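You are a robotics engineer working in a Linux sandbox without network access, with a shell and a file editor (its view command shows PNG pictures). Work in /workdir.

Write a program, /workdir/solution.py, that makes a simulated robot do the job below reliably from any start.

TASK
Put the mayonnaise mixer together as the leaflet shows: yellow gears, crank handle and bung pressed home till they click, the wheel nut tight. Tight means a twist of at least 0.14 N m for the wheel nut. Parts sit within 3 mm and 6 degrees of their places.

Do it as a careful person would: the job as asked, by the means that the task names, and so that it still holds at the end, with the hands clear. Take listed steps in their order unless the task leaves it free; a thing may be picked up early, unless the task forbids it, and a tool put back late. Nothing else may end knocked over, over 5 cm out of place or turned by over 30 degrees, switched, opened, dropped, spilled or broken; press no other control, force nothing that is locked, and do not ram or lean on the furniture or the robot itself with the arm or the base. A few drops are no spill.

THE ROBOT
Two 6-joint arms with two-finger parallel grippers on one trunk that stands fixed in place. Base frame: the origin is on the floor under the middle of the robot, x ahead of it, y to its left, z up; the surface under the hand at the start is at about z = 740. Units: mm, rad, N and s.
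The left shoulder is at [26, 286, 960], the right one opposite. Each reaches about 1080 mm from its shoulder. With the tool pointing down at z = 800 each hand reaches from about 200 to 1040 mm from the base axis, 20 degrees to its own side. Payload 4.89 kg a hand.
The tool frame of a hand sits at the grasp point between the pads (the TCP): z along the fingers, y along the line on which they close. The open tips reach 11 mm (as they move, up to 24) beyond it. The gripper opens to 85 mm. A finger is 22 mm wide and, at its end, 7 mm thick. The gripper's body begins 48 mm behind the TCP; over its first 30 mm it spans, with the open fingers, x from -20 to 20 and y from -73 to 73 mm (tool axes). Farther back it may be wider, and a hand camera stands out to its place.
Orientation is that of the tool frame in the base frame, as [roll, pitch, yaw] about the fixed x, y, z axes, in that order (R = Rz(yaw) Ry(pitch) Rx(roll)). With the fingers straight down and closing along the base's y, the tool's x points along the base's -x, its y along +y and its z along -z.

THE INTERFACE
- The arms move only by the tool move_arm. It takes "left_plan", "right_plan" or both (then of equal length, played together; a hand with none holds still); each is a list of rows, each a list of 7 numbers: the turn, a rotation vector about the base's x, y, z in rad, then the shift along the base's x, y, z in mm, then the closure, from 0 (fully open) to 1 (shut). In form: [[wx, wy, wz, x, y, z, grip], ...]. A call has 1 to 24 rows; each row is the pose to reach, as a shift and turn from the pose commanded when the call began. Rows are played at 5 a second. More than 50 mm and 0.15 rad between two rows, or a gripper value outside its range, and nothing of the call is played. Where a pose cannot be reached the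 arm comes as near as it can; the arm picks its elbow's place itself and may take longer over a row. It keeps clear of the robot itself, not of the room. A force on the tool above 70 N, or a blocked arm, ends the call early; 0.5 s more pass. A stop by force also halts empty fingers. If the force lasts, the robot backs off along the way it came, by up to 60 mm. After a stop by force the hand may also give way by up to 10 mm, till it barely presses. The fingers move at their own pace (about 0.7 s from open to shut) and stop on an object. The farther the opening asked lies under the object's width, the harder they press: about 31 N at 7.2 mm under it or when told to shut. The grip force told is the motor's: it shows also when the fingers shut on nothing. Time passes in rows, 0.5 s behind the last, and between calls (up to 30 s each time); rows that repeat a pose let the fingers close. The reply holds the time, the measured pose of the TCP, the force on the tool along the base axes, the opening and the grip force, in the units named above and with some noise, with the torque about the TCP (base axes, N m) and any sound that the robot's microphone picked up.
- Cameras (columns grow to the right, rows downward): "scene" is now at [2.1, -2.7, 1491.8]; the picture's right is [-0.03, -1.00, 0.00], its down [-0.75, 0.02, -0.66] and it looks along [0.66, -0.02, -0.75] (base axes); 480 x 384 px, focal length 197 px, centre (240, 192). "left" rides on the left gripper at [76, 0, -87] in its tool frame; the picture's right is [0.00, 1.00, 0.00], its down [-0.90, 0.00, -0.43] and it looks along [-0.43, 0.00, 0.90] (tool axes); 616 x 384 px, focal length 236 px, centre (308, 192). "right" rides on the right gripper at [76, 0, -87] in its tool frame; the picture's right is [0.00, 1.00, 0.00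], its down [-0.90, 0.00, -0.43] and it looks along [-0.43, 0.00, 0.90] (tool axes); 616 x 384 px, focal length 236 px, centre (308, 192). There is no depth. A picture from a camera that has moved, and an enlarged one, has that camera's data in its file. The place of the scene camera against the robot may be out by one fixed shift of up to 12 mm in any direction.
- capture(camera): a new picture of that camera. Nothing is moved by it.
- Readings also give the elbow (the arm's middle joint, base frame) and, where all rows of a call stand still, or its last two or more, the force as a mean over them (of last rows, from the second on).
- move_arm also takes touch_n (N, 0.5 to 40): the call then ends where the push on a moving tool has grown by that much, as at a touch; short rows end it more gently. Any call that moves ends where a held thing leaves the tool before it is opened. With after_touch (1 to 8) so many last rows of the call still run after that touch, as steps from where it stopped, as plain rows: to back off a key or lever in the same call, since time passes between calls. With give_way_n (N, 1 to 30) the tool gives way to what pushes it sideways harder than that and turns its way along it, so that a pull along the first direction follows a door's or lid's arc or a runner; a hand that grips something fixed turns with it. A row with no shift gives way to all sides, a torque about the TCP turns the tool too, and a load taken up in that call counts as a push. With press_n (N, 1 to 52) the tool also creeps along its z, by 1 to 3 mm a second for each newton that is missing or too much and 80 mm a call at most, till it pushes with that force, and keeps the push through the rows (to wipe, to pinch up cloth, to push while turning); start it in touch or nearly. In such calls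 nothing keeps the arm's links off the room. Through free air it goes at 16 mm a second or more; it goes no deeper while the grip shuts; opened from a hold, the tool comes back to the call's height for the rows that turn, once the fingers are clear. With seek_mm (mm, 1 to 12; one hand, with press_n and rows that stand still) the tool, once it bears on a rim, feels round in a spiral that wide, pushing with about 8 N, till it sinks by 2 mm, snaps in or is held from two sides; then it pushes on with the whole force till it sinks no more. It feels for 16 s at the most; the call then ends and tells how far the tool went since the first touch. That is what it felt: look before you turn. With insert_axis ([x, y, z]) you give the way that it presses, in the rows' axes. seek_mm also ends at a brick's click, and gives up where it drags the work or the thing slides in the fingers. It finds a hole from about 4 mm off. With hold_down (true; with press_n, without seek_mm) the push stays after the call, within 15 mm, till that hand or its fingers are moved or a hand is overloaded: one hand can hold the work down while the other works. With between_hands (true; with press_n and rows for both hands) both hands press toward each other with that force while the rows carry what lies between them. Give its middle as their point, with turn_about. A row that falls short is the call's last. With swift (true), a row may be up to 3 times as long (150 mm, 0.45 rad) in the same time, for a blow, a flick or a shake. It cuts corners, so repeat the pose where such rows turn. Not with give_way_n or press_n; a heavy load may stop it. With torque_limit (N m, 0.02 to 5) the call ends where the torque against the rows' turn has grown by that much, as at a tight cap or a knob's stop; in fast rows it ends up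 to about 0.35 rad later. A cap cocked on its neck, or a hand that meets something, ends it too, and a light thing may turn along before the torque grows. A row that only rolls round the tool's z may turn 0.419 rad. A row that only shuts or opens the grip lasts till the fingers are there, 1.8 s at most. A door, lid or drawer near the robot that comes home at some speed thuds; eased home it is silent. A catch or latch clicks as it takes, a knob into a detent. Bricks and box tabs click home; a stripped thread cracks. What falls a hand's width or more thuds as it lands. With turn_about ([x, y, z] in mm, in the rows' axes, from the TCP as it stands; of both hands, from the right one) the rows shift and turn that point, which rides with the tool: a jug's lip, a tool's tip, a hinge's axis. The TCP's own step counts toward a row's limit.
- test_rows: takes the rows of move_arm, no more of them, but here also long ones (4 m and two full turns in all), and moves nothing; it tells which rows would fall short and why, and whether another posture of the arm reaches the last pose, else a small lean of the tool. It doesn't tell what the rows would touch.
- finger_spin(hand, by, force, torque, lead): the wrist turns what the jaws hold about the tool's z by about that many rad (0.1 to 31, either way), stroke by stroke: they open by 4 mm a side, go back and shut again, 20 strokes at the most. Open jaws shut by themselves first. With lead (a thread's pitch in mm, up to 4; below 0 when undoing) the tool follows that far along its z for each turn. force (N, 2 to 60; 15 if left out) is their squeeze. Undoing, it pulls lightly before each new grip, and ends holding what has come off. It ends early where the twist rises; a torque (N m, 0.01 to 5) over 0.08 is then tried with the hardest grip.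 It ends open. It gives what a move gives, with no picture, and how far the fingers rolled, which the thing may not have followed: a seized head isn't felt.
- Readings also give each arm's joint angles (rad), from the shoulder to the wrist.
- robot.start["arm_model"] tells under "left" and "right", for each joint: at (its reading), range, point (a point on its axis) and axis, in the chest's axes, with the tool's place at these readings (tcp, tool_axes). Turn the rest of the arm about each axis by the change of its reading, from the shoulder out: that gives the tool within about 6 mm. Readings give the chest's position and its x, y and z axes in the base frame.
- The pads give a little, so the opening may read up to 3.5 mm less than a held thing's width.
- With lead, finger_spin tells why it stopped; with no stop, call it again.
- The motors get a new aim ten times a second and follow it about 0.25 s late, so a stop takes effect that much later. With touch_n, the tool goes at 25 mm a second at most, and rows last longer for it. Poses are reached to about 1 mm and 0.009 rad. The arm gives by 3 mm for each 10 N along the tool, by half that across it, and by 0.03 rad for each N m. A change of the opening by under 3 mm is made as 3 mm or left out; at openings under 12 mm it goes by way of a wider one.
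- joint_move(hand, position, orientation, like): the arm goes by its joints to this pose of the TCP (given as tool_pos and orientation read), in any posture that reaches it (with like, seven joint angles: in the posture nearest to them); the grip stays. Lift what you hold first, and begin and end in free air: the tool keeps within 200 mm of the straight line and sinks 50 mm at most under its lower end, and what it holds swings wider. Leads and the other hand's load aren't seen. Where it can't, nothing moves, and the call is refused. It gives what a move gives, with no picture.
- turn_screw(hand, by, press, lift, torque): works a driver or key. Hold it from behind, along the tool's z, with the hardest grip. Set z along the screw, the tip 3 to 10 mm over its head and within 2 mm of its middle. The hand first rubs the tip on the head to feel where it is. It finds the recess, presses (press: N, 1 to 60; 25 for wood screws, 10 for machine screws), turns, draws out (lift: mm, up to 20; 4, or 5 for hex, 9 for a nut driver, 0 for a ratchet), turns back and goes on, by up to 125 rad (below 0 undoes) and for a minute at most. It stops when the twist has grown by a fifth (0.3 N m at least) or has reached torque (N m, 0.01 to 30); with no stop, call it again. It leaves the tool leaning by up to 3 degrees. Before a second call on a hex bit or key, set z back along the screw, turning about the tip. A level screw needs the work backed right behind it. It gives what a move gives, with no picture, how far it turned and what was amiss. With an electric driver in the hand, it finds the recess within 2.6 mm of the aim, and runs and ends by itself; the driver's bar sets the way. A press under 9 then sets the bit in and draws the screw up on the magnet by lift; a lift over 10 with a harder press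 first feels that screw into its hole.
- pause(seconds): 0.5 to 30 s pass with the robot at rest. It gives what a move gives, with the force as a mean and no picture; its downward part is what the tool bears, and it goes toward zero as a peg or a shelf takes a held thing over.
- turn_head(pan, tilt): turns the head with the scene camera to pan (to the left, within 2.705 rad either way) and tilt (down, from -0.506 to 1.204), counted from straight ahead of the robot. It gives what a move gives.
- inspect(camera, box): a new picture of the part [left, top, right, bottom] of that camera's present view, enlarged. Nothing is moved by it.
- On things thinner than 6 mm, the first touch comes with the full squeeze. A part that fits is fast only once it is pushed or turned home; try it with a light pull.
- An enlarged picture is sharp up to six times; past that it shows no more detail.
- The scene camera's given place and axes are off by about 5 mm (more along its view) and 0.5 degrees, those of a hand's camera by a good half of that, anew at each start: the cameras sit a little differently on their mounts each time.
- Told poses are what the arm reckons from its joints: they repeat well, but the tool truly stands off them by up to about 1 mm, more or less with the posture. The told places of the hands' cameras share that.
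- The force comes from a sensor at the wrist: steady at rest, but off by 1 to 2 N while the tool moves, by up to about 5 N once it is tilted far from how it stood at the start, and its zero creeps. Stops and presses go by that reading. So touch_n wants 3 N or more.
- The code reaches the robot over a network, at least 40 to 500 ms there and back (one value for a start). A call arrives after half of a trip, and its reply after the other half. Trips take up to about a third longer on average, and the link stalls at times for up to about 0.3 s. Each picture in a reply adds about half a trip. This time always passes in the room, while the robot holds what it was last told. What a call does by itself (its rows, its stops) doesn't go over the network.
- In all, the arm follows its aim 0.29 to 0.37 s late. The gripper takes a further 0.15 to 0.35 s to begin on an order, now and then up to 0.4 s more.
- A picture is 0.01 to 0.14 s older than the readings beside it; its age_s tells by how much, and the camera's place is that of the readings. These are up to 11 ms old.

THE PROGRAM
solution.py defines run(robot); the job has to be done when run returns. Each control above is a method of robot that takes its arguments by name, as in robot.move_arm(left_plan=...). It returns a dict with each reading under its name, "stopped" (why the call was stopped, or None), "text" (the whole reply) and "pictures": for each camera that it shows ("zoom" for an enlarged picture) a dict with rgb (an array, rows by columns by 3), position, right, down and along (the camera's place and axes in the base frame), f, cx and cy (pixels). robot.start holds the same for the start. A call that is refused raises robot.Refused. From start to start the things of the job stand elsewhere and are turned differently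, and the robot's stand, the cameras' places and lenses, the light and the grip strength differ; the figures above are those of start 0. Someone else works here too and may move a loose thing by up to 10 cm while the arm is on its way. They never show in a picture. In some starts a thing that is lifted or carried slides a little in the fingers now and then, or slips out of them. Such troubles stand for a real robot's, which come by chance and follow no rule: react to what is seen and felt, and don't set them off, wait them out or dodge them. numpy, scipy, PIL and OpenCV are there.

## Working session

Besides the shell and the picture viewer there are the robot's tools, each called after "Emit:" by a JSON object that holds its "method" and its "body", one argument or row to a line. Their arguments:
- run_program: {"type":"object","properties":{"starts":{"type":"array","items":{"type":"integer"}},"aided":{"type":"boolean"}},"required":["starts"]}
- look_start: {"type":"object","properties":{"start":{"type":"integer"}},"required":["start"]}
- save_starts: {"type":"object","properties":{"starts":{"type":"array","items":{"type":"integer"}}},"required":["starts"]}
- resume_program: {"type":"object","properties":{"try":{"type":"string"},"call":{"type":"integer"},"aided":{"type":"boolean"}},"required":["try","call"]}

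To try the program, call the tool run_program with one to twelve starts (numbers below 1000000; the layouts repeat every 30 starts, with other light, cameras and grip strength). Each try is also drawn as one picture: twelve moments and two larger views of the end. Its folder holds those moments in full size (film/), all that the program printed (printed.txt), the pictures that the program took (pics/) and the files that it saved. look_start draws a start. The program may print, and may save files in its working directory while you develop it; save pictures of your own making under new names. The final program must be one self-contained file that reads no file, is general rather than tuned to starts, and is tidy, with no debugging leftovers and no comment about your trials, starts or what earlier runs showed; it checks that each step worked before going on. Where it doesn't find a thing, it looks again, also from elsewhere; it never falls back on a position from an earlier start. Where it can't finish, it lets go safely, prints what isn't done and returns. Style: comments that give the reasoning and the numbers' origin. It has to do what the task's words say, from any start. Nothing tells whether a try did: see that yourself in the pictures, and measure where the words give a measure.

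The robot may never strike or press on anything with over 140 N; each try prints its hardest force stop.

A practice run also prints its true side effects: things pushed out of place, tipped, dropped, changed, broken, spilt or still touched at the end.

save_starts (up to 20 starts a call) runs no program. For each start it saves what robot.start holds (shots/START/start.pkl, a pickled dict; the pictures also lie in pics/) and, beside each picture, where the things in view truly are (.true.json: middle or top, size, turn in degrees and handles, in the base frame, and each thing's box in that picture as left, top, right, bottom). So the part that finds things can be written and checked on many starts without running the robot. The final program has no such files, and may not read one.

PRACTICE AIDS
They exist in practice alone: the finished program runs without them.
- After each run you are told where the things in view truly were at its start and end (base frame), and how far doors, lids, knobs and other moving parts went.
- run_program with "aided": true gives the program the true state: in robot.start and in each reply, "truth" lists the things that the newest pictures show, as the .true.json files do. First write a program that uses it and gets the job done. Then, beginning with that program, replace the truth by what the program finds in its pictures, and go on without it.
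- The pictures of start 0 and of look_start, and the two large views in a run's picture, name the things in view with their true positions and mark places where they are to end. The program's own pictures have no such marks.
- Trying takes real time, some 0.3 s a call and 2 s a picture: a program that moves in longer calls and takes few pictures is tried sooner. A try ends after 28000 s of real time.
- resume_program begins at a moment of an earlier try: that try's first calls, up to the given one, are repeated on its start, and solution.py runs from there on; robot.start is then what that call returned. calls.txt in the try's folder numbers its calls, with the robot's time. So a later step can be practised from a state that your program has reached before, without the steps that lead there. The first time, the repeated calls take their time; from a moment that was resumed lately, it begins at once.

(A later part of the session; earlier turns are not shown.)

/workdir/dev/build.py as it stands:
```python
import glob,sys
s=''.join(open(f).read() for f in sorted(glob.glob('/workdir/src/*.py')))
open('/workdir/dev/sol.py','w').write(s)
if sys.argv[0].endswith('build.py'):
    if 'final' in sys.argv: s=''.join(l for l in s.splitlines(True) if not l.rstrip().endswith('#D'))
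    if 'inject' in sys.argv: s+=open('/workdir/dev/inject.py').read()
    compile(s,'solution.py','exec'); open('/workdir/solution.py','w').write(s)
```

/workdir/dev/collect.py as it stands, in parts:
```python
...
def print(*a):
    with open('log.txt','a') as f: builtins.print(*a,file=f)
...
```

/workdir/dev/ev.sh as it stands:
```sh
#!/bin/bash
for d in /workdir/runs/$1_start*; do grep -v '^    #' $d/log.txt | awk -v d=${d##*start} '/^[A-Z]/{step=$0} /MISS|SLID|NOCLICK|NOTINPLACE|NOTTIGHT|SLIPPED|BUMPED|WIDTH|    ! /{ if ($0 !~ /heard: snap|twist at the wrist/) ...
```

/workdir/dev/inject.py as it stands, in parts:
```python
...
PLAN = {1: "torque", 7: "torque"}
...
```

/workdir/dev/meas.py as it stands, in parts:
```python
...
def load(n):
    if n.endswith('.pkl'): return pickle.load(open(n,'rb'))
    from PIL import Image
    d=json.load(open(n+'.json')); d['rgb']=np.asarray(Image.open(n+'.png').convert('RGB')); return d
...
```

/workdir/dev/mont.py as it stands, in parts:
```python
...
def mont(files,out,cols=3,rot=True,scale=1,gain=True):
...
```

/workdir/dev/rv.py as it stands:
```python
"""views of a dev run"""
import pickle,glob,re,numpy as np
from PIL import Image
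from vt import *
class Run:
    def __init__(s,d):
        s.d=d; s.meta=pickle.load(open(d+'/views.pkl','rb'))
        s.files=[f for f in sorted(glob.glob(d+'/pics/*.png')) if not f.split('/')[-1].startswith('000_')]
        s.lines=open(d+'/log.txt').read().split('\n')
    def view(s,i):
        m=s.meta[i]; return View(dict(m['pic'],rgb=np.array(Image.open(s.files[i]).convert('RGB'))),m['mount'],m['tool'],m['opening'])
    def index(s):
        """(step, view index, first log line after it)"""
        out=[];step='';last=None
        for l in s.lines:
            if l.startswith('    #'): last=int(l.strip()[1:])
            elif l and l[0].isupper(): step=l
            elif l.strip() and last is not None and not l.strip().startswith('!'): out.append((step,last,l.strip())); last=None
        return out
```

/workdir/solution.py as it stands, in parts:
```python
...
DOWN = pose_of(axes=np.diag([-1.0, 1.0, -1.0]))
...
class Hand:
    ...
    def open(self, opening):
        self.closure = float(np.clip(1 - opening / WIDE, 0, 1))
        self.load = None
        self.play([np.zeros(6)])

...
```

Emit:
{"method": "run_program", "body": {
  "starts": [91,94,95,96,97,98,99,100,101,102,103,104]
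}}

```text
start 91: the program ran to its end; ended at 787 s after 371 calls; force stops 0; side effects: none; picture: runs/017_start91/film.png
truly, at the start (base frame, mm): mixer jar middle [722.0, -90.0, 786.0], turned 30.0 degrees; mixer beater middle [658.0, 387.0, 795.0], turned -99.0 degrees; mixer beater middle [642.0, 288.0, 795.0], turned -99.0 degrees; mixer lid middle [806.0, 303.0, 768.0], turned -99.0 degrees; crank wheel middle [690.0, -283.0, 755.0], turned -86.0 degrees; oil dripper middle [799.0, -265.0, 775.0], turned -86.0 degrees; dripper needle middle [804.0, -335.0, 784.0], turned -86.0 degrees; small gear middle [585.0, -290.0, 755.0], turned -86.0 degrees; small gear middle [592.0, -390.0, 755.0], turned -86.0 degrees; wheel nut middle [695.0, -363.0, 751.0], turned -86.0 degrees; crank handle middle [699.0, -423.0, 760.0], turned -86.0 degrees; lid bung middle [809.0, -405.0, 758.0], turned -86.0 degrees; gear tray middle [699.0, -342.0, 753.0], turned -86.0 degrees; whisk tray middle [747.0, 312.0, 751.0], turned -99.0 degrees
truly, at the end (base frame, mm): mixer jar middle [722.0, -90.0, 786.0], turned 30.0 degrees; mixer beater middle [692.0, -107.0, 807.0], turned -60.0 degrees; mixer beater middle [729.0, -86.0, 807.0], turned -59.0 degrees; mixer lid middle [722.0, -90.0, 850.0], turned 30.0 degrees; crank wheel middle [773.0, -61.0, 853.0], turned 29.0 degrees; oil dripper middle [660.0, -93.0, 859.0], turned -67.0 degrees; dripper needle middle [660.0, -93.0, 874.0], turned -72.0 degrees; small gear middle [692.0, -107.0, 854.0], turned -98.0 degrees; small gear middle [729.0, -86.0, 854.0], turned -61.0 degrees; wheel nut middle [773.0, -60.0, 871.0], turned -86.0 degrees; crank handle middle [793.0, -49.0, 870.0], turned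 -9.0 degrees; lid bung middle [689.0, -142.0, 844.0], turned 23.0 degrees; gear tray middle [699.0, -343.0, 753.0], turned -86.0 degrees; whisk tray middle [747.0, 312.0, 751.0], turned -99.0 degrees

start 94: the program ran to its end; ended at 878 s after 370 calls; force stops 0; side effects: none; picture: runs/017_start94/film.png
truly, at the start (base frame, mm): mixer jar middle [628.0, 29.0, 786.0], turned 1.0 degrees; mixer beater middle [527.0, 310.0, 795.0], turned -77.0 degrees; mixer beater middle [550.0, 213.0, 795.0], turned -77.0 degrees; mixer lid middle [697.0, 289.0, 768.0], turned -77.0 degrees; crank wheel middle [641.0, -295.0, 755.0], turned -91.0 degrees; oil dripper middle [751.0, -287.0, 775.0], turned -91.0 degrees; dripper needle middle [750.0, -357.0, 784.0], turned -91.0 degrees; small gear middle [536.0, -294.0, 755.0], turned -91.0 degrees; small gear middle [535.0, -394.0, 755.0], turned -91.0 degrees; wheel nut middle [640.0, -375.0, 751.0], turned -91.0 degrees; crank handle middle [639.0, -435.0, 760.0], turned -91.0 degrees; lid bung middle [749.0, -427.0, 758.0], turned -91.0 degrees; gear tray middle [645.0, -355.0, 753.0], turned -91.0 degrees; whisk tray middle [638.0, 275.0, 751.0], turned -77.0 degrees
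truly, at the end (base frame, mm): mixer jar middle [628.0, 29.0, 786.0], turned 1.0 degrees; mixer beater middle [594.0, 28.0, 807.0], turned -89.0 degrees; mixer beater middle [636.0, 29.0, 807.0], turned -90.0 degrees; mixer lid middle [628.0, 29.0, 850.0], turned 1.0 degrees; crank wheel middle [687.0, 31.0, 853.0], turned -1.0 degrees; oil dripper middle [571.0, 56.0, 859.0], turned -115.0 degrees; dripper needle middle [571.0, 56.0, 874.0], turned -89.0 degrees; small gear middle [594.0, 28.0, 854.0], turned -102.0 degrees; small gear middle [636.0, 29.0, 854.0], turned -88.0 degrees; wheel nut middle [687.0, 31.0, 871.0], turned -89.0 degrees; crank handle middle [710.0, 30.0, 870.0], turned -142.0 degrees; lid bung middle [573.0, 0.0, 844.0], turned -64.0 degrees; gear tray middle [645.0, -355.0, 753.0], turned -91.0 degrees; whisk tray middle [638.0, 275.0, 751.0], turned -77.0 degrees

start 95: the program ran to its end; ended at 745 s after 362 calls; force stops 0; side effects: none; picture: runs/017_start95/film.png
truly, at the start (base frame, mm): mixer jar middle [719.0, 1.0, 786.0], turned -117.0 degrees; mixer beater middle [615.0, 358.0, 795.0], turned -90.0 degrees; mixer beater middle [615.0, 258.0, 795.0], turned -90.0 degrees; mixer lid middle [775.0, 299.0, 768.0], turned -90.0 degrees; crank wheel middle [710.0, -290.0, 755.0], turned -93.0 degrees; oil dripper middle [820.0, -287.0, 775.0], turned -93.0 degrees; dripper needle middle [816.0, -357.0, 784.0], turned -93.0 degrees; small gear middle [605.0, -284.0, 755.0], turned -93.0 degrees; small gear middle [599.0, -384.0, 755.0], turned -93.0 degrees; wheel nut middle [705.0, -370.0, 751.0], turned -93.0 degrees; crank handle middle [702.0, -430.0, 760.0], turned -93.0 degrees; lid bung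 middle [812.0, -426.0, 758.0], turned -93.0 degrees; gear tray middle [711.0, -351.0, 753.0], turned -93.0 degrees; whisk tray middle [715.0, 299.0, 751.0], turned -90.0 degrees
truly, at the end (base frame, mm): mixer jar middle [719.0, 1.0, 786.0], turned -117.0 degrees; mixer beater middle [734.0, 31.0, 807.0], turned -118.0 degrees; mixer beater middle [715.0, -6.0, 807.0], turned -28.0 degrees; mixer lid middle [719.0, 1.0, 850.0], turned -117.0 degrees; crank wheel middle [693.0, -51.0, 853.0], turned -116.0 degrees; oil dripper middle [768.0, 37.0, 859.0], turned -120.0 degrees; dripper needle middle [768.0, 38.0, 874.0], turned -95.0 degrees; small gear middle [734.0, 31.0, 854.0], turned -91.0 degrees; small gear middle [715.0, -6.0, 854.0], turned -53.0 degrees; wheel nut middle [692.0, -51.0, 871.0], turned -86.0 degrees; crank handle middle [683.0, -72.0, 870.0], turned -81.0 degrees; lid bung middle [719.0, 63.0, 844.0], turned 179.0 degrees; gear tray middle [711.0, -350.0, 753.0], turned -93.0 degrees; whisk tray middle [715.0, 299.0, 751.0], turned -90.0 degrees

start 96: the program ran to its end; ended at 895 s after 364 calls; force stops 0; side effects: none; picture: runs/017_start96/film.png
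truly, at the start (base frame, mm): mixer jar middle [689.0, 69.0, 786.0], turned 56.0 degrees; mixer beater middle [556.0, 405.0, 795.0], turned -92.0 degrees; mixer beater middle [552.0, 305.0, 795.0], turned -92.0 degrees; mixer lid middle [714.0, 339.0, 768.0], turned -92.0 degrees; crank wheel middle [649.0, -223.0, 755.0], turned -90.0 degrees; oil dripper middle [759.0, -213.0, 775.0], turned -90.0 degrees; dripper needle middle [760.0, -283.0, 784.0], turned -90.0 degrees; small gear middle [544.0, -224.0, 755.0], turned -90.0 degrees; small gear middle [545.0, -324.0, 755.0], turned -90.0 degrees; wheel nut middle [650.0, -303.0, 751.0], turned -90.0 degrees; crank handle middle [650.0, -363.0, 760.0], turned -90.0 degrees; lid bung middle [760.0, -353.0, 758.0], turned -90.0 degrees; whisk tray middle [654.0, 341.0, 751.0], turned -92.0 degrees; mixer leaflet middle [941.0, 58.0, 873.0], turned -92.0 degrees; gear tray middle [655.0, -283.0, 753.0], turned -90.0 degrees
truly, at the end (base frame, mm): mixer jar middle [689.0, 69.0, 786.0], turned 56.0 degrees; mixer beater middle [670.0, 40.0, 807.0], turned -124.0 degrees; mixer beater middle [693.0, 75.0, 807.0], turned -35.0 degrees; mixer lid middle [689.0, 69.0, 850.0], turned 56.0 degrees; crank wheel middle [722.0, 117.0, 853.0], turned 55.0 degrees; oil dripper middle [635.0, 38.0, 859.0], turned -113.0 degrees; dripper needle middle [635.0, 38.0, 874.0], turned -88.0 degrees; small gear middle [693.0, 75.0, 854.0], turned -34.0 degrees; small gear middle [670.0, 40.0, 854.0], turned -98.0 degrees; wheel nut middle [722.0, 118.0, 871.0], turned -80.0 degrees; crank handle middle [735.0, 136.0, 870.0], turned 6.0 degrees; lid bung middle [682.0, 7.0, 844.0], turned -129.0 degrees; whisk tray middle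 [654.0, 341.0, 751.0], turned -92.0 degrees; gear tray middle [654.0, -283.0, 753.0], turned -90.0 degrees

start 97: the program ran to its end; ended at 745 s after 360 calls; force stops 0; side effects: none; picture: runs/017_start97/film.png
truly, at the start (base frame, mm): mixer jar middle [567.0, 58.0, 786.0], turned 155.0 degrees; mixer beater middle [486.0, 381.0, 795.0], turned -80.0 degrees; mixer beater middle [502.0, 283.0, 795.0], turned -80.0 degrees; mixer lid middle [653.0, 349.0, 768.0], turned -80.0 degrees; crank wheel middle [603.0, -222.0, 755.0], turned -92.0 degrees; oil dripper middle [713.0, -216.0, 775.0], turned -92.0 degrees; dripper needle middle [711.0, -286.0, 784.0], turned -92.0 degrees; small gear middle [498.0, -218.0, 755.0], turned -92.0 degrees; small gear middle [494.0, -318.0, 755.0], turned -92.0 degrees; wheel nut middle [600.0, -302.0, 751.0], turned -92.0 degrees; crank handle middle [598.0, -362.0, 760.0], turned -92.0 degrees; lid bung middle [708.0, -356.0, 758.0], turned -92.0 degrees; gear tray middle [606.0, -282.0, 753.0], turned -92.0 degrees; whisk tray middle [594.0, 339.0, 751.0], turned -80.0 degrees
truly, at the end (base frame, mm): mixer jar middle [567.0, 58.0, 786.0], turned 155.0 degrees; mixer beater middle [560.0, 62.0, 807.0], turned -114.0 degrees; mixer beater middle [598.0, 44.0, 807.0], turned -114.0 degrees; mixer lid middle [566.0, 58.0, 850.0], turned 155.0 degrees; crank wheel middle [512.0, 82.0, 853.0], turned 158.0 degrees; oil dripper middle [605.0, 9.0, 859.0], turned -117.0 degrees; dripper needle middle [605.0, 9.0, 874.0], turned -92.0 degrees; small gear middle [560.0, 62.0, 854.0], turned -116.0 degrees; small gear middle [598.0, 44.0, 854.0], turned -101.0 degrees; wheel nut middle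 [513.0, 83.0, 871.0], turned -80.0 degrees; crank handle middle [491.0, 91.0, 870.0], turned -155.0 degrees; lid bung middle [628.0, 61.0, 844.0], turned -92.0 degrees; whisk tray middle [594.0, 339.0, 751.0], turned -80.0 degrees; gear tray middle [606.0, -282.0, 753.0], turned -92.0 degrees

start 98: the program ran to its end; ended at 840 s after 383 calls; force stops 0; side effects: none; picture: runs/017_start98/film.png
truly, at the start (base frame, mm): mixer jar middle [643.0, 109.0, 786.0], turned -42.0 degrees; mixer beater middle [542.0, 496.0, 795.0], turned -92.0 degrees; mixer beater middle [538.0, 396.0, 795.0], turned -92.0 degrees; mixer lid middle [700.0, 430.0, 768.0], turned -92.0 degrees; crank wheel middle [593.0, -122.0, 755.0], turned -92.0 degrees; oil dripper middle [703.0, -116.0, 775.0], turned -92.0 degrees; dripper needle middle [701.0, -186.0, 784.0], turned -92.0 degrees; small gear middle [488.0, -118.0, 755.0], turned -92.0 degrees; small gear middle [484.0, -218.0, 755.0], turned -92.0 degrees; wheel nut middle [590.0, -202.0, 751.0], turned -92.0 degrees; crank handle middle [588.0, -262.0, 760.0], turned -92.0 degrees; lid bung middle [698.0, -256.0, 758.0], turned -92.0 degrees; gear tray middle [596.0, -182.0, 753.0], turned -92.0 degrees; whisk tray middle [640.0, 432.0, 751.0], turned -92.0 degrees; mixer leaflet middle [888.0, 52.0, 873.0], turned -88.0 degrees
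truly, at the end (base frame, mm): mixer jar middle [643.0, 109.0, 786.0], turned -42.0 degrees; mixer beater middle [648.0, 103.0, 807.0], turned -133.0 degrees; mixer beater middle [617.0, 132.0, 807.0], turned -132.0 degrees; mixer lid middle [643.0, 109.0, 850.0], turned -43.0 degrees; crank wheel middle [686.0, 70.0, 853.0], turned -42.0 degrees; oil dripper middle [621.0, 168.0, 859.0], turned -115.0 degrees; dripper needle middle [621.0, 168.0, 874.0], turned -90.0 degrees; small gear middle [648.0, 103.0, 854.0], turned -133.0 degrees; small gear middle [617.0, 132.0, 854.0], turned -93.0 degrees; wheel nut middle [686.0, 70.0, 871.0], turned -90.0 degrees; crank handle middle [703.0, 54.0, 870.0], turned -134.0 degrees; lid bung middle [583.0, 126.0, 844.0], turned -110.0 degrees; whisk tray middle [640.0, 432.0, 751.0], turned -92.0 degrees; gear tray middle [596.0, -182.0, 753.0], turned -92.0 degrees

start 99: the program ran to its end; ended at 827 s after 372 calls; force stops 0; side effects: none; picture: runs/017_start99/film.png
truly, at the start (base frame, mm): mixer jar middle [585.0, 46.0, 786.0], turned 72.0 degrees; mixer beater middle [559.0, 477.0, 795.0], turned -85.0 degrees; mixer beater middle [567.0, 378.0, 795.0], turned -85.0 degrees; mixer lid middle [723.0, 430.0, 768.0], turned -85.0 degrees; crank wheel middle [623.0, -232.0, 755.0], turned -93.0 degrees; oil dripper middle [733.0, -228.0, 775.0], turned -93.0 degrees; dripper needle middle [729.0, -298.0, 784.0], turned -93.0 degrees; small gear middle [518.0, -225.0, 755.0], turned -93.0 degrees; small gear middle [512.0, -325.0, 755.0], turned -93.0 degrees; wheel nut middle [618.0, -311.0, 751.0], turned -93.0 degrees; crank handle middle [615.0, -371.0, 760.0], turned -93.0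 degrees; lid bung middle [725.0, -368.0, 758.0], turned -93.0 degrees; gear tray middle [624.0, -292.0, 753.0], turned -93.0 degrees; whisk tray middle [664.0, 426.0, 751.0], turned -85.0 degrees; mixer leaflet middle [877.0, 64.0, 873.0], turned -89.0 degrees
truly, at the end (base frame, mm): mixer jar middle [585.0, 47.0, 786.0], turned 72.0 degrees; mixer beater middle [575.0, 14.0, 807.0], turned -108.0 degrees; mixer beater middle [587.0, 54.0, 807.0], turned -20.0 degrees; mixer lid middle [585.0, 47.0, 850.0], turned 72.0 degrees; crank wheel middle [603.0, 103.0, 853.0], turned 73.0 degrees; oil dripper middle [541.0, 3.0, 859.0], turned -106.0 degrees; dripper needle middle [541.0, 3.0, 874.0], turned -96.0 degrees; small gear middle [587.0, 54.0, 854.0], turned -18.0 degrees; small gear middle [575.0, 14.0, 854.0], turned -82.0 degrees; wheel nut middle [603.0, 103.0, 871.0], turned -91.0 degrees; crank handle middle [609.0, 125.0, 870.0], turned -62.0 degrees; lid bung middle [595.0, -14.0, 844.0], turned -176.0 degrees; whisk tray middle [664.0, 426.0, 751.0], turned -85.0 degrees; gear tray middle [624.0, -292.0, 753.0], turned -93.0 degrees

start 100: the program ran to its end; ended at 522 s after 332 calls; force stops 0; side effects: none; picture: runs/017_start100/film.png
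truly, at the start (base frame, mm): mixer jar middle [615.0, -1.0, 786.0], turned -118.0 degrees; mixer beater middle [488.0, 434.0, 795.0], turned -84.0 degrees; mixer beater middle [498.0, 335.0, 795.0], turned -84.0 degrees; mixer lid middle [653.0, 390.0, 768.0], turned -84.0 degrees; crank wheel middle [605.0, -184.0, 755.0], turned -89.0 degrees; oil dripper middle [715.0, -173.0, 775.0], turned -89.0 degrees; dripper needle middle [716.0, -243.0, 784.0], turned -89.0 degrees; small gear middle [500.0, -184.0, 755.0], turned -89.0 degrees; small gear middle [501.0, -284.0, 755.0], turned -89.0 degrees; wheel nut middle [606.0, -264.0, 751.0], turned -89.0 degrees; crank handle middle [607.0, -324.0, 760.0], turned -89.0 degrees; lid bung middle [717.0, -313.0, 758.0], turned -89.0 degrees; gear tray middle [611.0, -243.0, 753.0], turned -89.0 degrees; whisk tray middle [593.0, 384.0, 751.0], turned -84.0 degrees; mixer leaflet middle [899.0, 74.0, 873.0], turned -89.0 degrees
truly, at the end (base frame, mm): mixer jar middle [616.0, -1.0, 786.0], turned -118.0 degrees; mixer beater middle [632.0, 29.0, 807.0], turned -119.0 degrees; mixer beater middle [612.0, -8.0, 807.0], turned -29.0 degrees; mixer lid middle [615.0, -2.0, 850.0], turned -118.0 degrees; crank wheel middle [647.0, -174.0, 754.0], turned -121.0 degrees; oil dripper middle [716.0, -173.0, 775.0], turned -88.0 degrees; dripper needle middle [716.0, -243.0, 784.0], turned -89.0 degrees; small gear middle [612.0, -8.0, 854.0], turned -28.0 degrees; small gear middle [632.0, 29.0, 854.0], turned -92.0 degrees; wheel nut middle [606.0, -264.0, 751.0], turned -89.0 degrees; crank handle middle [607.0, -324.0, 760.0], turned -89.0 degrees; lid bung middle [717.0, -313.0, 758.0], turned -89.0 degrees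; whisk tray middle [593.0, 384.0, 751.0], turned -84.0 degrees; gear tray middle [611.0, -243.0, 753.0], turned -89.0 degrees
Stopped: the crank wheel is nowhere to be seen standing. Not done: crank wheel, wheel nut, crank handle, bung, dripper, needle.

start 101: the program ran to its end; ended at 788 s after 371 calls; force stops 0; side effects: none; picture: runs/017_start101/film.png
truly, at the start (base frame, mm): mixer jar middle [695.0, 38.0, 786.0], turned -157.0 degrees; mixer beater middle [594.0, 399.0, 795.0], turned -94.0 degrees; mixer beater middle [588.0, 299.0, 795.0], turned -94.0 degrees; mixer lid middle [750.0, 329.0, 768.0], turned -94.0 degrees; crank wheel middle [721.0, -329.0, 755.0], turned -92.0 degrees; oil dripper middle [831.0, -323.0, 775.0], turned -92.0 degrees; dripper needle middle [829.0, -393.0, 784.0], turned -92.0 degrees; small gear middle [616.0, -326.0, 755.0], turned -92.0 degrees; small gear middle [613.0, -426.0, 755.0], turned -92.0 degrees; wheel nut middle [718.0, -409.0, 751.0], turned -92.0 degrees; crank handle middle [716.0, -469.0, 760.0], turned -92.0 degrees; whisk tray middle [690.0, 333.0, 751.0], turned -94.0 degrees; gear tray middle [724.0, -389.0, 753.0], turned -92.0 degrees; mixer leaflet middle [934.0, -28.0, 873.0], turned -91.0 degrees
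truly, at the end (base frame, mm): mixer jar middle [695.0, 38.0, 786.0], turned -157.0 degrees; mixer beater middle [726.0, 51.0, 807.0], turned -66.0 degrees; mixer beater middle [688.0, 35.0, 807.0], turned -67.0 degrees; mixer lid middle [695.0, 38.0, 850.0], turned -157.0 degrees; crank wheel middle [641.0, 14.0, 853.0], turned -158.0 degrees; oil dripper middle [757.0, 33.0, 859.0], turned -118.0 degrees; dripper needle middle [757.0, 34.0, 874.0], turned -94.0 degrees; small gear middle [726.0, 51.0, 854.0], turned -105.0 degrees; small gear middle [688.0, 35.0, 854.0], turned -92.0 degrees; wheel nut middle [641.0, 14.0, 871.0], turned -94.0 degrees; crank handle middle [619.0, 6.0, 870.0], turned -121.0 degrees; lid bung middle [735.0, 85.0, 844.0], turned -44.0 degrees; whisk tray middle [690.0, 333.0, 751.0], turned -94.0 degrees; gear tray middle [724.0, -389.0, 753.0], turned -92.0 degrees

start 102: the program ran to its end; ended at 743 s after 366 calls; force stops 0; side effects: none; picture: runs/017_start102/film.png
truly, at the start (base frame, mm): mixer jar middle [694.0, 20.0, 786.0], turned -172.0 degrees; mixer beater middle [561.0, 349.0, 795.0], turned -92.0 degrees; mixer beater middle [557.0, 249.0, 795.0], turned -92.0 degrees; mixer lid middle [719.0, 283.0, 768.0], turned -92.0 degrees; crank wheel middle [689.0, -230.0, 755.0], turned -92.0 degrees; oil dripper middle [799.0, -224.0, 775.0], turned -92.0 degrees; dripper needle middle [797.0, -294.0, 784.0], turned -92.0 degrees; small gear middle [584.0, -227.0, 755.0], turned -92.0 degrees; small gear middle [581.0, -327.0, 755.0], turned -92.0 degrees; wheel nut middle [686.0, -310.0, 751.0], turned -92.0 degrees; crank handle middle [684.0, -370.0, 760.0], turned -92.0 degrees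; lid bung middle [795.0, -364.0, 758.0], turned -92.0 degrees; gear tray middle [692.0, -290.0, 753.0], turned -92.0 degrees; whisk tray middle [659.0, 285.0, 751.0], turned -92.0 degrees
truly, at the end (base frame, mm): mixer jar middle [694.0, 20.0, 786.0], turned -172.0 degrees; mixer beater middle [687.0, 19.0, 807.0], turned -83.0 degrees; mixer beater middle [728.0, 25.0, 807.0], turned -83.0 degrees; mixer lid middle [695.0, 21.0, 850.0], turned -172.0 degrees; crank wheel middle [637.0, 12.0, 853.0], turned -172.0 degrees; oil dripper middle [753.0, 1.0, 859.0], turned -119.0 degrees; dripper needle middle [753.0, 1.0, 874.0], turned -94.0 degrees; small gear middle [728.0, 25.0, 854.0], turned -95.0 degrees; small gear middle [687.0, 19.0, 854.0], turned -82.0 degrees; wheel nut middle [636.0, 12.0, 871.0], turned -94.0 degrees; crank handle middle [614.0, 9.0, 870.0], turned -123.0 degrees; lid bung middle [745.0, 56.0, 844.0], turned -61.0 degrees; whisk tray middle [659.0, 285.0, 751.0], turned -92.0 degrees; gear tray middle [692.0, -291.0, 753.0], turned -92.0 degrees

start 103: the program ran to its end; ended at 789 s after 386 calls; force stops 0; side effects: none; picture: runs/017_start103/film.png
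truly, at the start (base frame, mm): mixer jar middle [753.0, -32.0, 786.0], turned 35.0 degrees; mixer beater middle [610.0, 368.0, 795.0], turned -101.0 degrees; mixer beater middle [591.0, 270.0, 795.0], turned -101.0 degrees; mixer lid middle [756.0, 279.0, 768.0], turned -101.0 degrees; crank wheel middle [707.0, -304.0, 755.0], turned -93.0 degrees; oil dripper middle [817.0, -300.0, 775.0], turned -93.0 degrees; dripper needle middle [814.0, -370.0, 784.0], turned -93.0 degrees; small gear middle [602.0, -298.0, 755.0], turned -93.0 degrees; small gear middle [597.0, -398.0, 755.0], turned -93.0 degrees; wheel nut middle [703.0, -384.0, 751.0], turned -93.0 degrees; crank handle middle [699.0, -444.0, 760.0], turned -93.0 degrees; lid bung middle [810.0, -440.0, 758.0], turned -93.0 degrees; gear tray middle [709.0, -364.0, 753.0], turned -93.0 degrees; whisk tray middle [697.0, 290.0, 751.0], turned -101.0 degrees
truly, at the end (base frame, mm): mixer jar middle [753.0, -32.0, 786.0], turned 35.0 degrees; mixer beater middle [760.0, -27.0, 807.0], turned -55.0 degrees; mixer beater middle [725.0, -51.0, 807.0], turned -145.0 degrees; mixer lid middle [753.0, -32.0, 850.0], turned 35.0 degrees; crank wheel middle [802.0, 2.0, 853.0], turned 34.0 degrees; oil dripper middle [692.0, -40.0, 859.0], turned -119.0 degrees; dripper needle middle [692.0, -40.0, 874.0], turned -94.0 degrees; small gear middle [725.0, -51.0, 854.0], turned -95.0 degrees; small gear middle [760.0, -27.0, 854.0], turned -56.0 degrees; wheel nut middle [802.0, 2.0, 871.0], turned -84.0 degrees; crank handle middle [821.0, 14.0, 870.0], turned -105.0 degrees; lid bung middle [724.0, -86.0, 844.0], turned 146.0 degrees; gear tray middle [709.0, -365.0, 753.0], turned -93.0 degrees; whisk tray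 middle [697.0, 290.0, 751.0], turned -101.0 degrees

start 104: the program ran to its end; ended at 844 s after 383 calls; force stops 0; side effects: none; picture: runs/017_start104/film.png
truly, at the start (base frame, mm): mixer jar middle [637.0, 47.0, 786.0], turned 24.0 degrees; mixer beater middle [548.0, 458.0, 795.0], turned -104.0 degrees; mixer beater middle [523.0, 361.0, 795.0], turned -104.0 degrees; mixer lid middle [688.0, 360.0, 768.0], turned -104.0 degrees; crank wheel middle [591.0, -205.0, 755.0], turned -83.0 degrees; oil dripper middle [699.0, -181.0, 775.0], turned -83.0 degrees; dripper needle middle [708.0, -251.0, 784.0], turned -83.0 degrees; small gear middle [487.0, -218.0, 755.0], turned -83.0 degrees; small gear middle [499.0, -317.0, 755.0], turned -83.0 degrees; wheel nut middle [601.0, -284.0, 751.0], turned -83.0 degrees; crank handle middle [609.0, -344.0, 760.0], turned -83.0 degrees; lid bung middle [716.0, -320.0, 758.0], turned -83.0 degrees; gear tray middle [604.0, -264.0, 753.0], turned -83.0 degrees; whisk tray middle [630.0, 375.0, 751.0], turned -104.0 degrees; mixer leaflet middle [888.0, -7.0, 873.0], turned -90.0 degrees
truly, at the end (base frame, mm): mixer jar middle [637.0, 47.0, 786.0], turned 24.0 degrees; mixer beater middle [606.0, 33.0, 807.0], turned -65.0 degrees; mixer beater middle [645.0, 50.0, 807.0], turned -66.0 degrees; mixer lid middle [637.0, 46.0, 850.0], turned 24.0 degrees; crank wheel middle [690.0, 71.0, 853.0], turned 24.0 degrees; oil dripper middle [575.0, 49.0, 859.0], turned -63.0 degrees; dripper needle middle [575.0, 49.0, 874.0], turned -84.0 degrees; small gear middle [645.0, 50.0, 854.0], turned -66.0 degrees; small gear middle [606.0, 33.0, 854.0], turned -78.0 degrees; wheel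 nut middle [691.0, 71.0, 871.0], turned -83.0 degrees; crank handle middle [711.0, 80.0, 870.0], turned -62.0 degrees; lid bung middle [599.0, -2.0, 844.0], turned -158.0 degrees; whisk tray middle [630.0, 375.0, 751.0], turned -104.0 degrees; gear tray middle [604.0, -264.0, 753.0], turned -83.0 degrees
```

```bash
cd /workdir && cat runs/017_start100/log.txt | awk '/^CRANK WHEEL/{p=1} p' | grep -v 'force on the tool changed' | tr '\n' '~' | sed -E 's/(    #[0-9]+~)+(    #[0-9]+~)/\2/g' | tr '~' '\n' | sed 's/array//g' | cut -c1-220 | head -30; dev/ev.sh 017 | cut -c1-170
```

```text
CRANK WHEEL
    #57
  confirm crank wheel 0.7 [-0.49 -0.45 -0.  ] -89.7 [0.53 0.64]
    #58
  pre 0.64 [0.07 0.2 ] -89.8 heading 1.23 off [-0.59 -0.1  -0.4 ]
    #59
  gripped 0.65 21.5 [-0.76  0.04 33.1 ] 43.5
    ! right stopped in row 5 (right hand): the held thing left the tool; the commanded pose is now the measured one ['heard: thud'] [ 605.1 -184.1  941.2] 0.0 t 351.9
  SLIPPED [ 605.25 -183.41  908.1 ]
    #60
  confirm crank wheel 0.08 [ 0.04  9.74 -0.  ] 40.1 [-0.22 -0.14]
    #67
  finds crank wheel [(0.67, ([ 653., -174.])), (0.33, ([ 638., -171.])), (0.3, ([ 669., -179.]))]
    #68
  confirm crank wheel 0.17 [-0.49  0.72 -0.  ] 5.3 [0.07 0.11]
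    #75
  finds crank wheel [(0.67, ([ 651., -175.]))]
    #76
  confirm crank wheel 0.14 [0.12 1.45 0.  ] 4.8 [0.05 0.09]
    #83
  finds crank wheel [(0.38, ([ 641., -177.])), (0.28, ([ 652., -162.]))]
    #90
  finds crank wheel [(0.4, ([ 646., -181.])), (0.35, ([ 650., -166.])), (0.27, ([ 672., -173.]))]
    #97
  finds crank wheel [(0.51, ([ 653., -177.])), (0.35, ([ 653., -160.])), (0.18, ([ 676., -176.]))]
    #104
  finds crank wheel [(0.6, ([ 651., -179.])), (0.3, ([ 643., -195.]))]
    #111
  finds crank wheel [(0.39, ([ 642., -176.])), (0.38, ([ 655., -164.]))]
    #112
100 CRANK WHEEL:    ! right stopped in row 5 (right hand): the held thing left the tool; the commanded pose is now the measured one ['heard: thud'] [ 605.1 -184.1  941.2]
100 CRANK WHEEL:  SLIPPED [ 605.25 -183.41  908.1 ]
100 CRANK WHEEL:  confirm crank wheel 0.08 [ 0.04  9.74 -0.  ] 40.1 [-0.22 -0.14]
100 CRANK WHEEL:  confirm crank wheel 0.17 [-0.49  0.72 -0.  ] 5.3 [0.07 0.11]
100 CRANK WHEEL:  confirm crank wheel 0.14 [0.12 1.45 0.  ] 4.8 [0.05 0.09]
100 CRANK WHEEL:  confirm crank wheel 0.17 [ 1.14  5.73 -0.  ] 5.1 [0.08 0.12]
102 LID:  grip 0.61 0.76 [ 0.86  1.11  1.07 -1.32 -0.12  0.83] [ 0.02  0.48  2.62 -0.26 -0.79  0.25] SLID
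103 FIRST BEATER:  grip 0.42 0.61 [ 0.09 -0.03  0.   -0.2  -0.09  0.31] [ 0.88 -0.07  3.9  -0.21  0.46 -0.4 ] SLID
103 CRANK WHEEL:    ! right stopped in row 5 (right hand): the held thing left the tool; the commanded pose is now the measured one [] [ 707.4 -304.9  802.1] 0.0 t 366.3
103 CRANK WHEEL:  SLIPPED [ 707.61 -304.97  768.72]
91 FIRST BEATER:  grip 0.56 0.69 [ 0.4   0.28 -0.01 -0.29  0.18  0.87] [ 0.62  0.22  2.46 -0.3   0.03  0.7 ] SLID
98 FIRST GEAR:  pre 0.06 [-2.03 -2.66] 15.5 heading 0.02 off [ 2.29 -2.49 -0.23]
98 FIRST GEAR:  confirm yellow gear 0.05 [10.18 -4.48 -0.  ] 10.2 
99 LID:  grip 0.23 0.93 [ 1.15 -0.02  0.32  0.42 -0.03 -1.12] [ 0.7   0.83 10.65  0.11  2.15  0.16] SLID
```

```bash
cd /workdir && python - <<'E'
import sys; sys.path.insert(0,'/workdir/dev')
from rv import *
r=Run('/workdir/runs/017_start100')
mont([r.files[i] for i in (68,76)],'/workdir/tmp/m.png',cols=2)
E
grep -n -B3 -A1 '351.9' runs/017_start100/calls.txt; grep -n -B2 -A1 ' 366.3' runs/017_start103/calls.txt
```

```text
199-199 346.9 s inspect
200-200 348.8 s move_arm
201-201 349.9 s move_arm
202:202 351.9 s move_arm
203-203 353.4 s move_arm
209-209 364.8 s move_arm
210-210 364.8 s inspect
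211:211 366.3 s move_arm
212-212 368.0 s move_arm
```

View /workdir/tmp/m.png

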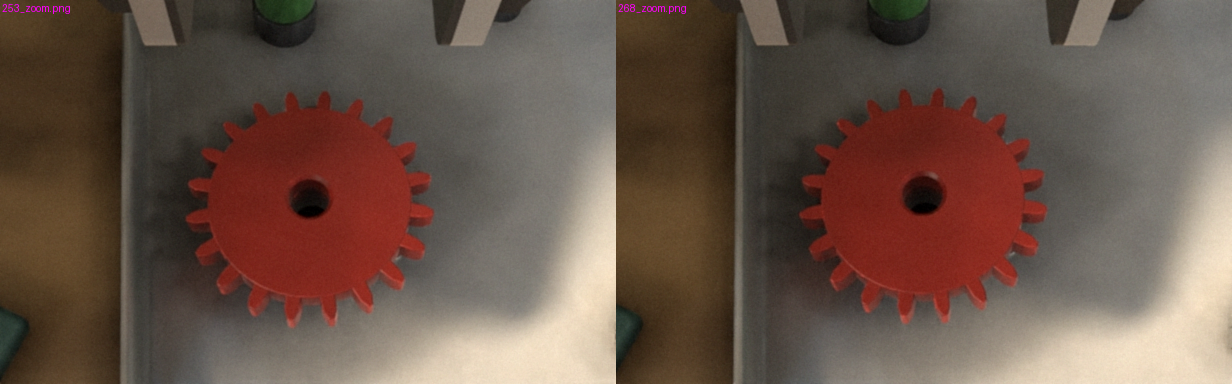

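```bash
cd /workdir && python dev/build.py final && cp solution.py keep/sol_017_final.py && cp -r src keep/src_017 && python dev/build.py
python - <<'E'
import pickle,numpy as np
np.set_printoptions(precision=2,suppress=True,linewidth=160)
s=pickle.load(open('/workdir/shots/0/start.pkl','rb'))
m=s['arm_model']['right']
print(type(m), m if not isinstance(m,dict) else '')
if isinstance(m,dict):
    for k,v in m.items():
        if isinstance(v,list) and v and isinstance(v[0],dict):
            for j in v: print(j)
        else: print(k,v)
print(s['arm_model']['left']['joints'][0] if 'joints' in m else '')
print([k for k in s])
E
```

```text
<class 'dict'> 
at [-0.09564, 0.2323, 0.0, 1.43187, 1.6633, 1.57219, -0.09669]
range [[-2.96706, 2.96706], [-1.65806, 1.95477], [0.0, 0.0], [0.03491, 2.86234], [-1.15192, 4.76475], [-2.96706, 2.96706], [-3.05433, 3.05433]]
point [[60.0, -420.0, 0.0], [73.2, -282.6, 0.0], [73.2, -282.6, 0.0], [158.1, -422.4, 413.6], [546.6, -459.7, 377.0], [558.7, -333.2, 377.0], [658.2, -342.9, 276.9]]
axis [[0.0, 0.0, 1.0], [0.0955, 0.9954, 0.0], [0.0, 0.0, 0.0], [0.0955, 0.9954, 0.0], [-0.0955, -0.9954, 0.0], [-0.9954, 0.0955, 0.0009], [-0.001, -0.0012, -1.0]]
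slides [False, False, False, False, False, False, False]
tcp [658.0, -343.1, 134.9]
tool_axes [[-1.0, -0.001, 0.001], [-0.001, 1.0, -0.0012], [-0.001, -0.0012, -1.0]]

['stopped', 'text', 'time_s', 'left_tool_pos', 'left_orientation', 'left_wrist_force', 'left_wrist_torque', 'left_width', 'left_grip_force', 'left_joint angles', 'left_elbow', 'right_tool_pos', 'right_orientation', 'right_wrist_force', 'right_wrist_torque', 'right_width', 'right_grip_force', 'right_joint angles', 'right_elbow', 'chest position', 'chest axes', 'head pan, tilt', 'pictures', 'arm_model']
```

View /workdir/runs/017_start100/film.png

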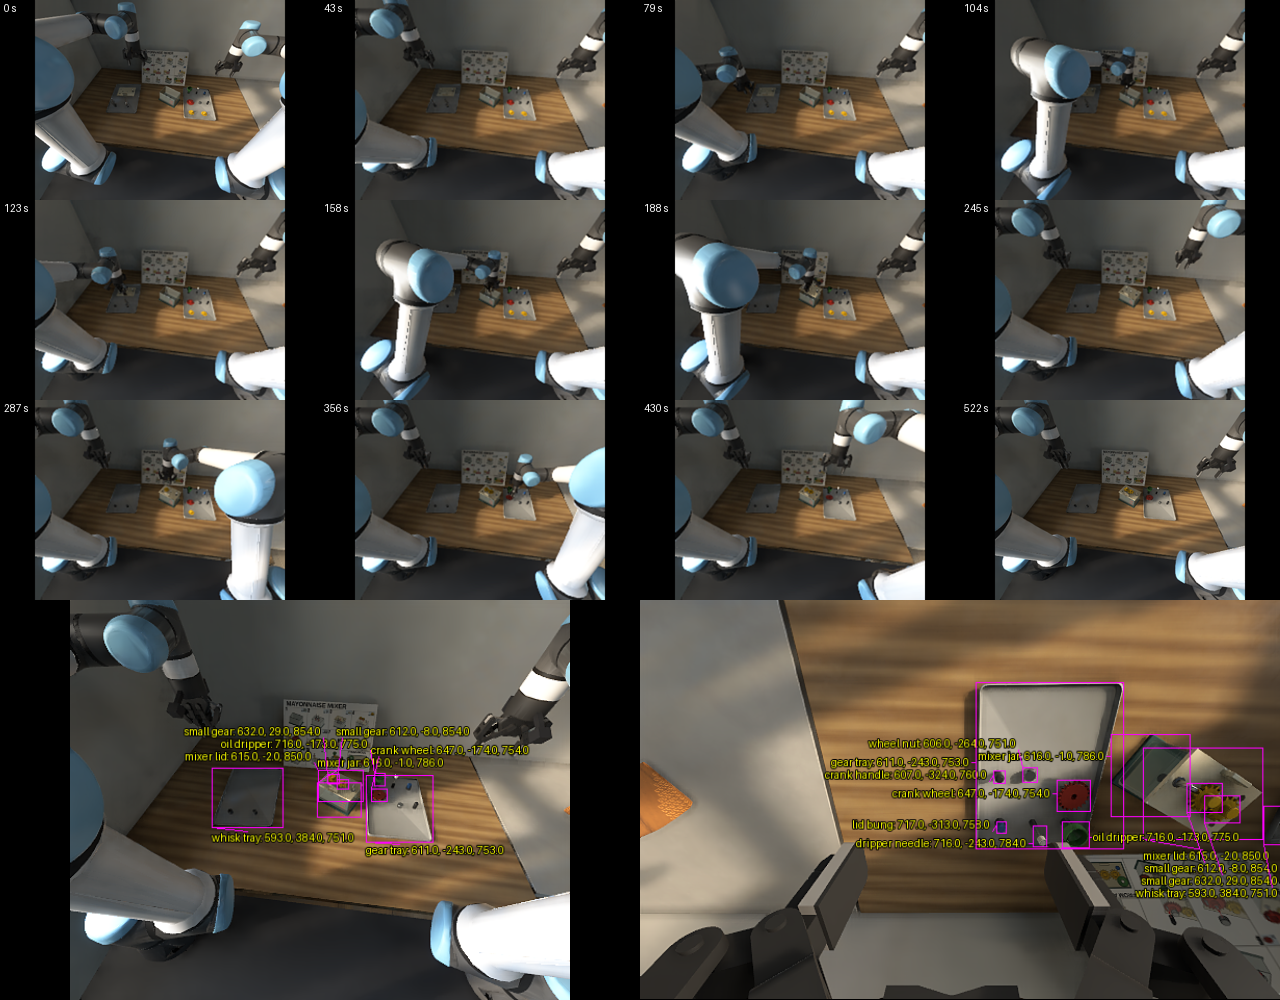

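```bash
cd /workdir && ls && wc -l src/*.py
```

```text
dev
keep
pics
runs
shots
solution.py
src
start0
tmp
   78 src/a_head.py
  126 src/b_solids.py
  136 src/c_parts.py
  325 src/d_vision.py
  151 src/e_hand.py
  571 src/f_job.py
   12 src/g_debug.py
 1399 total
```

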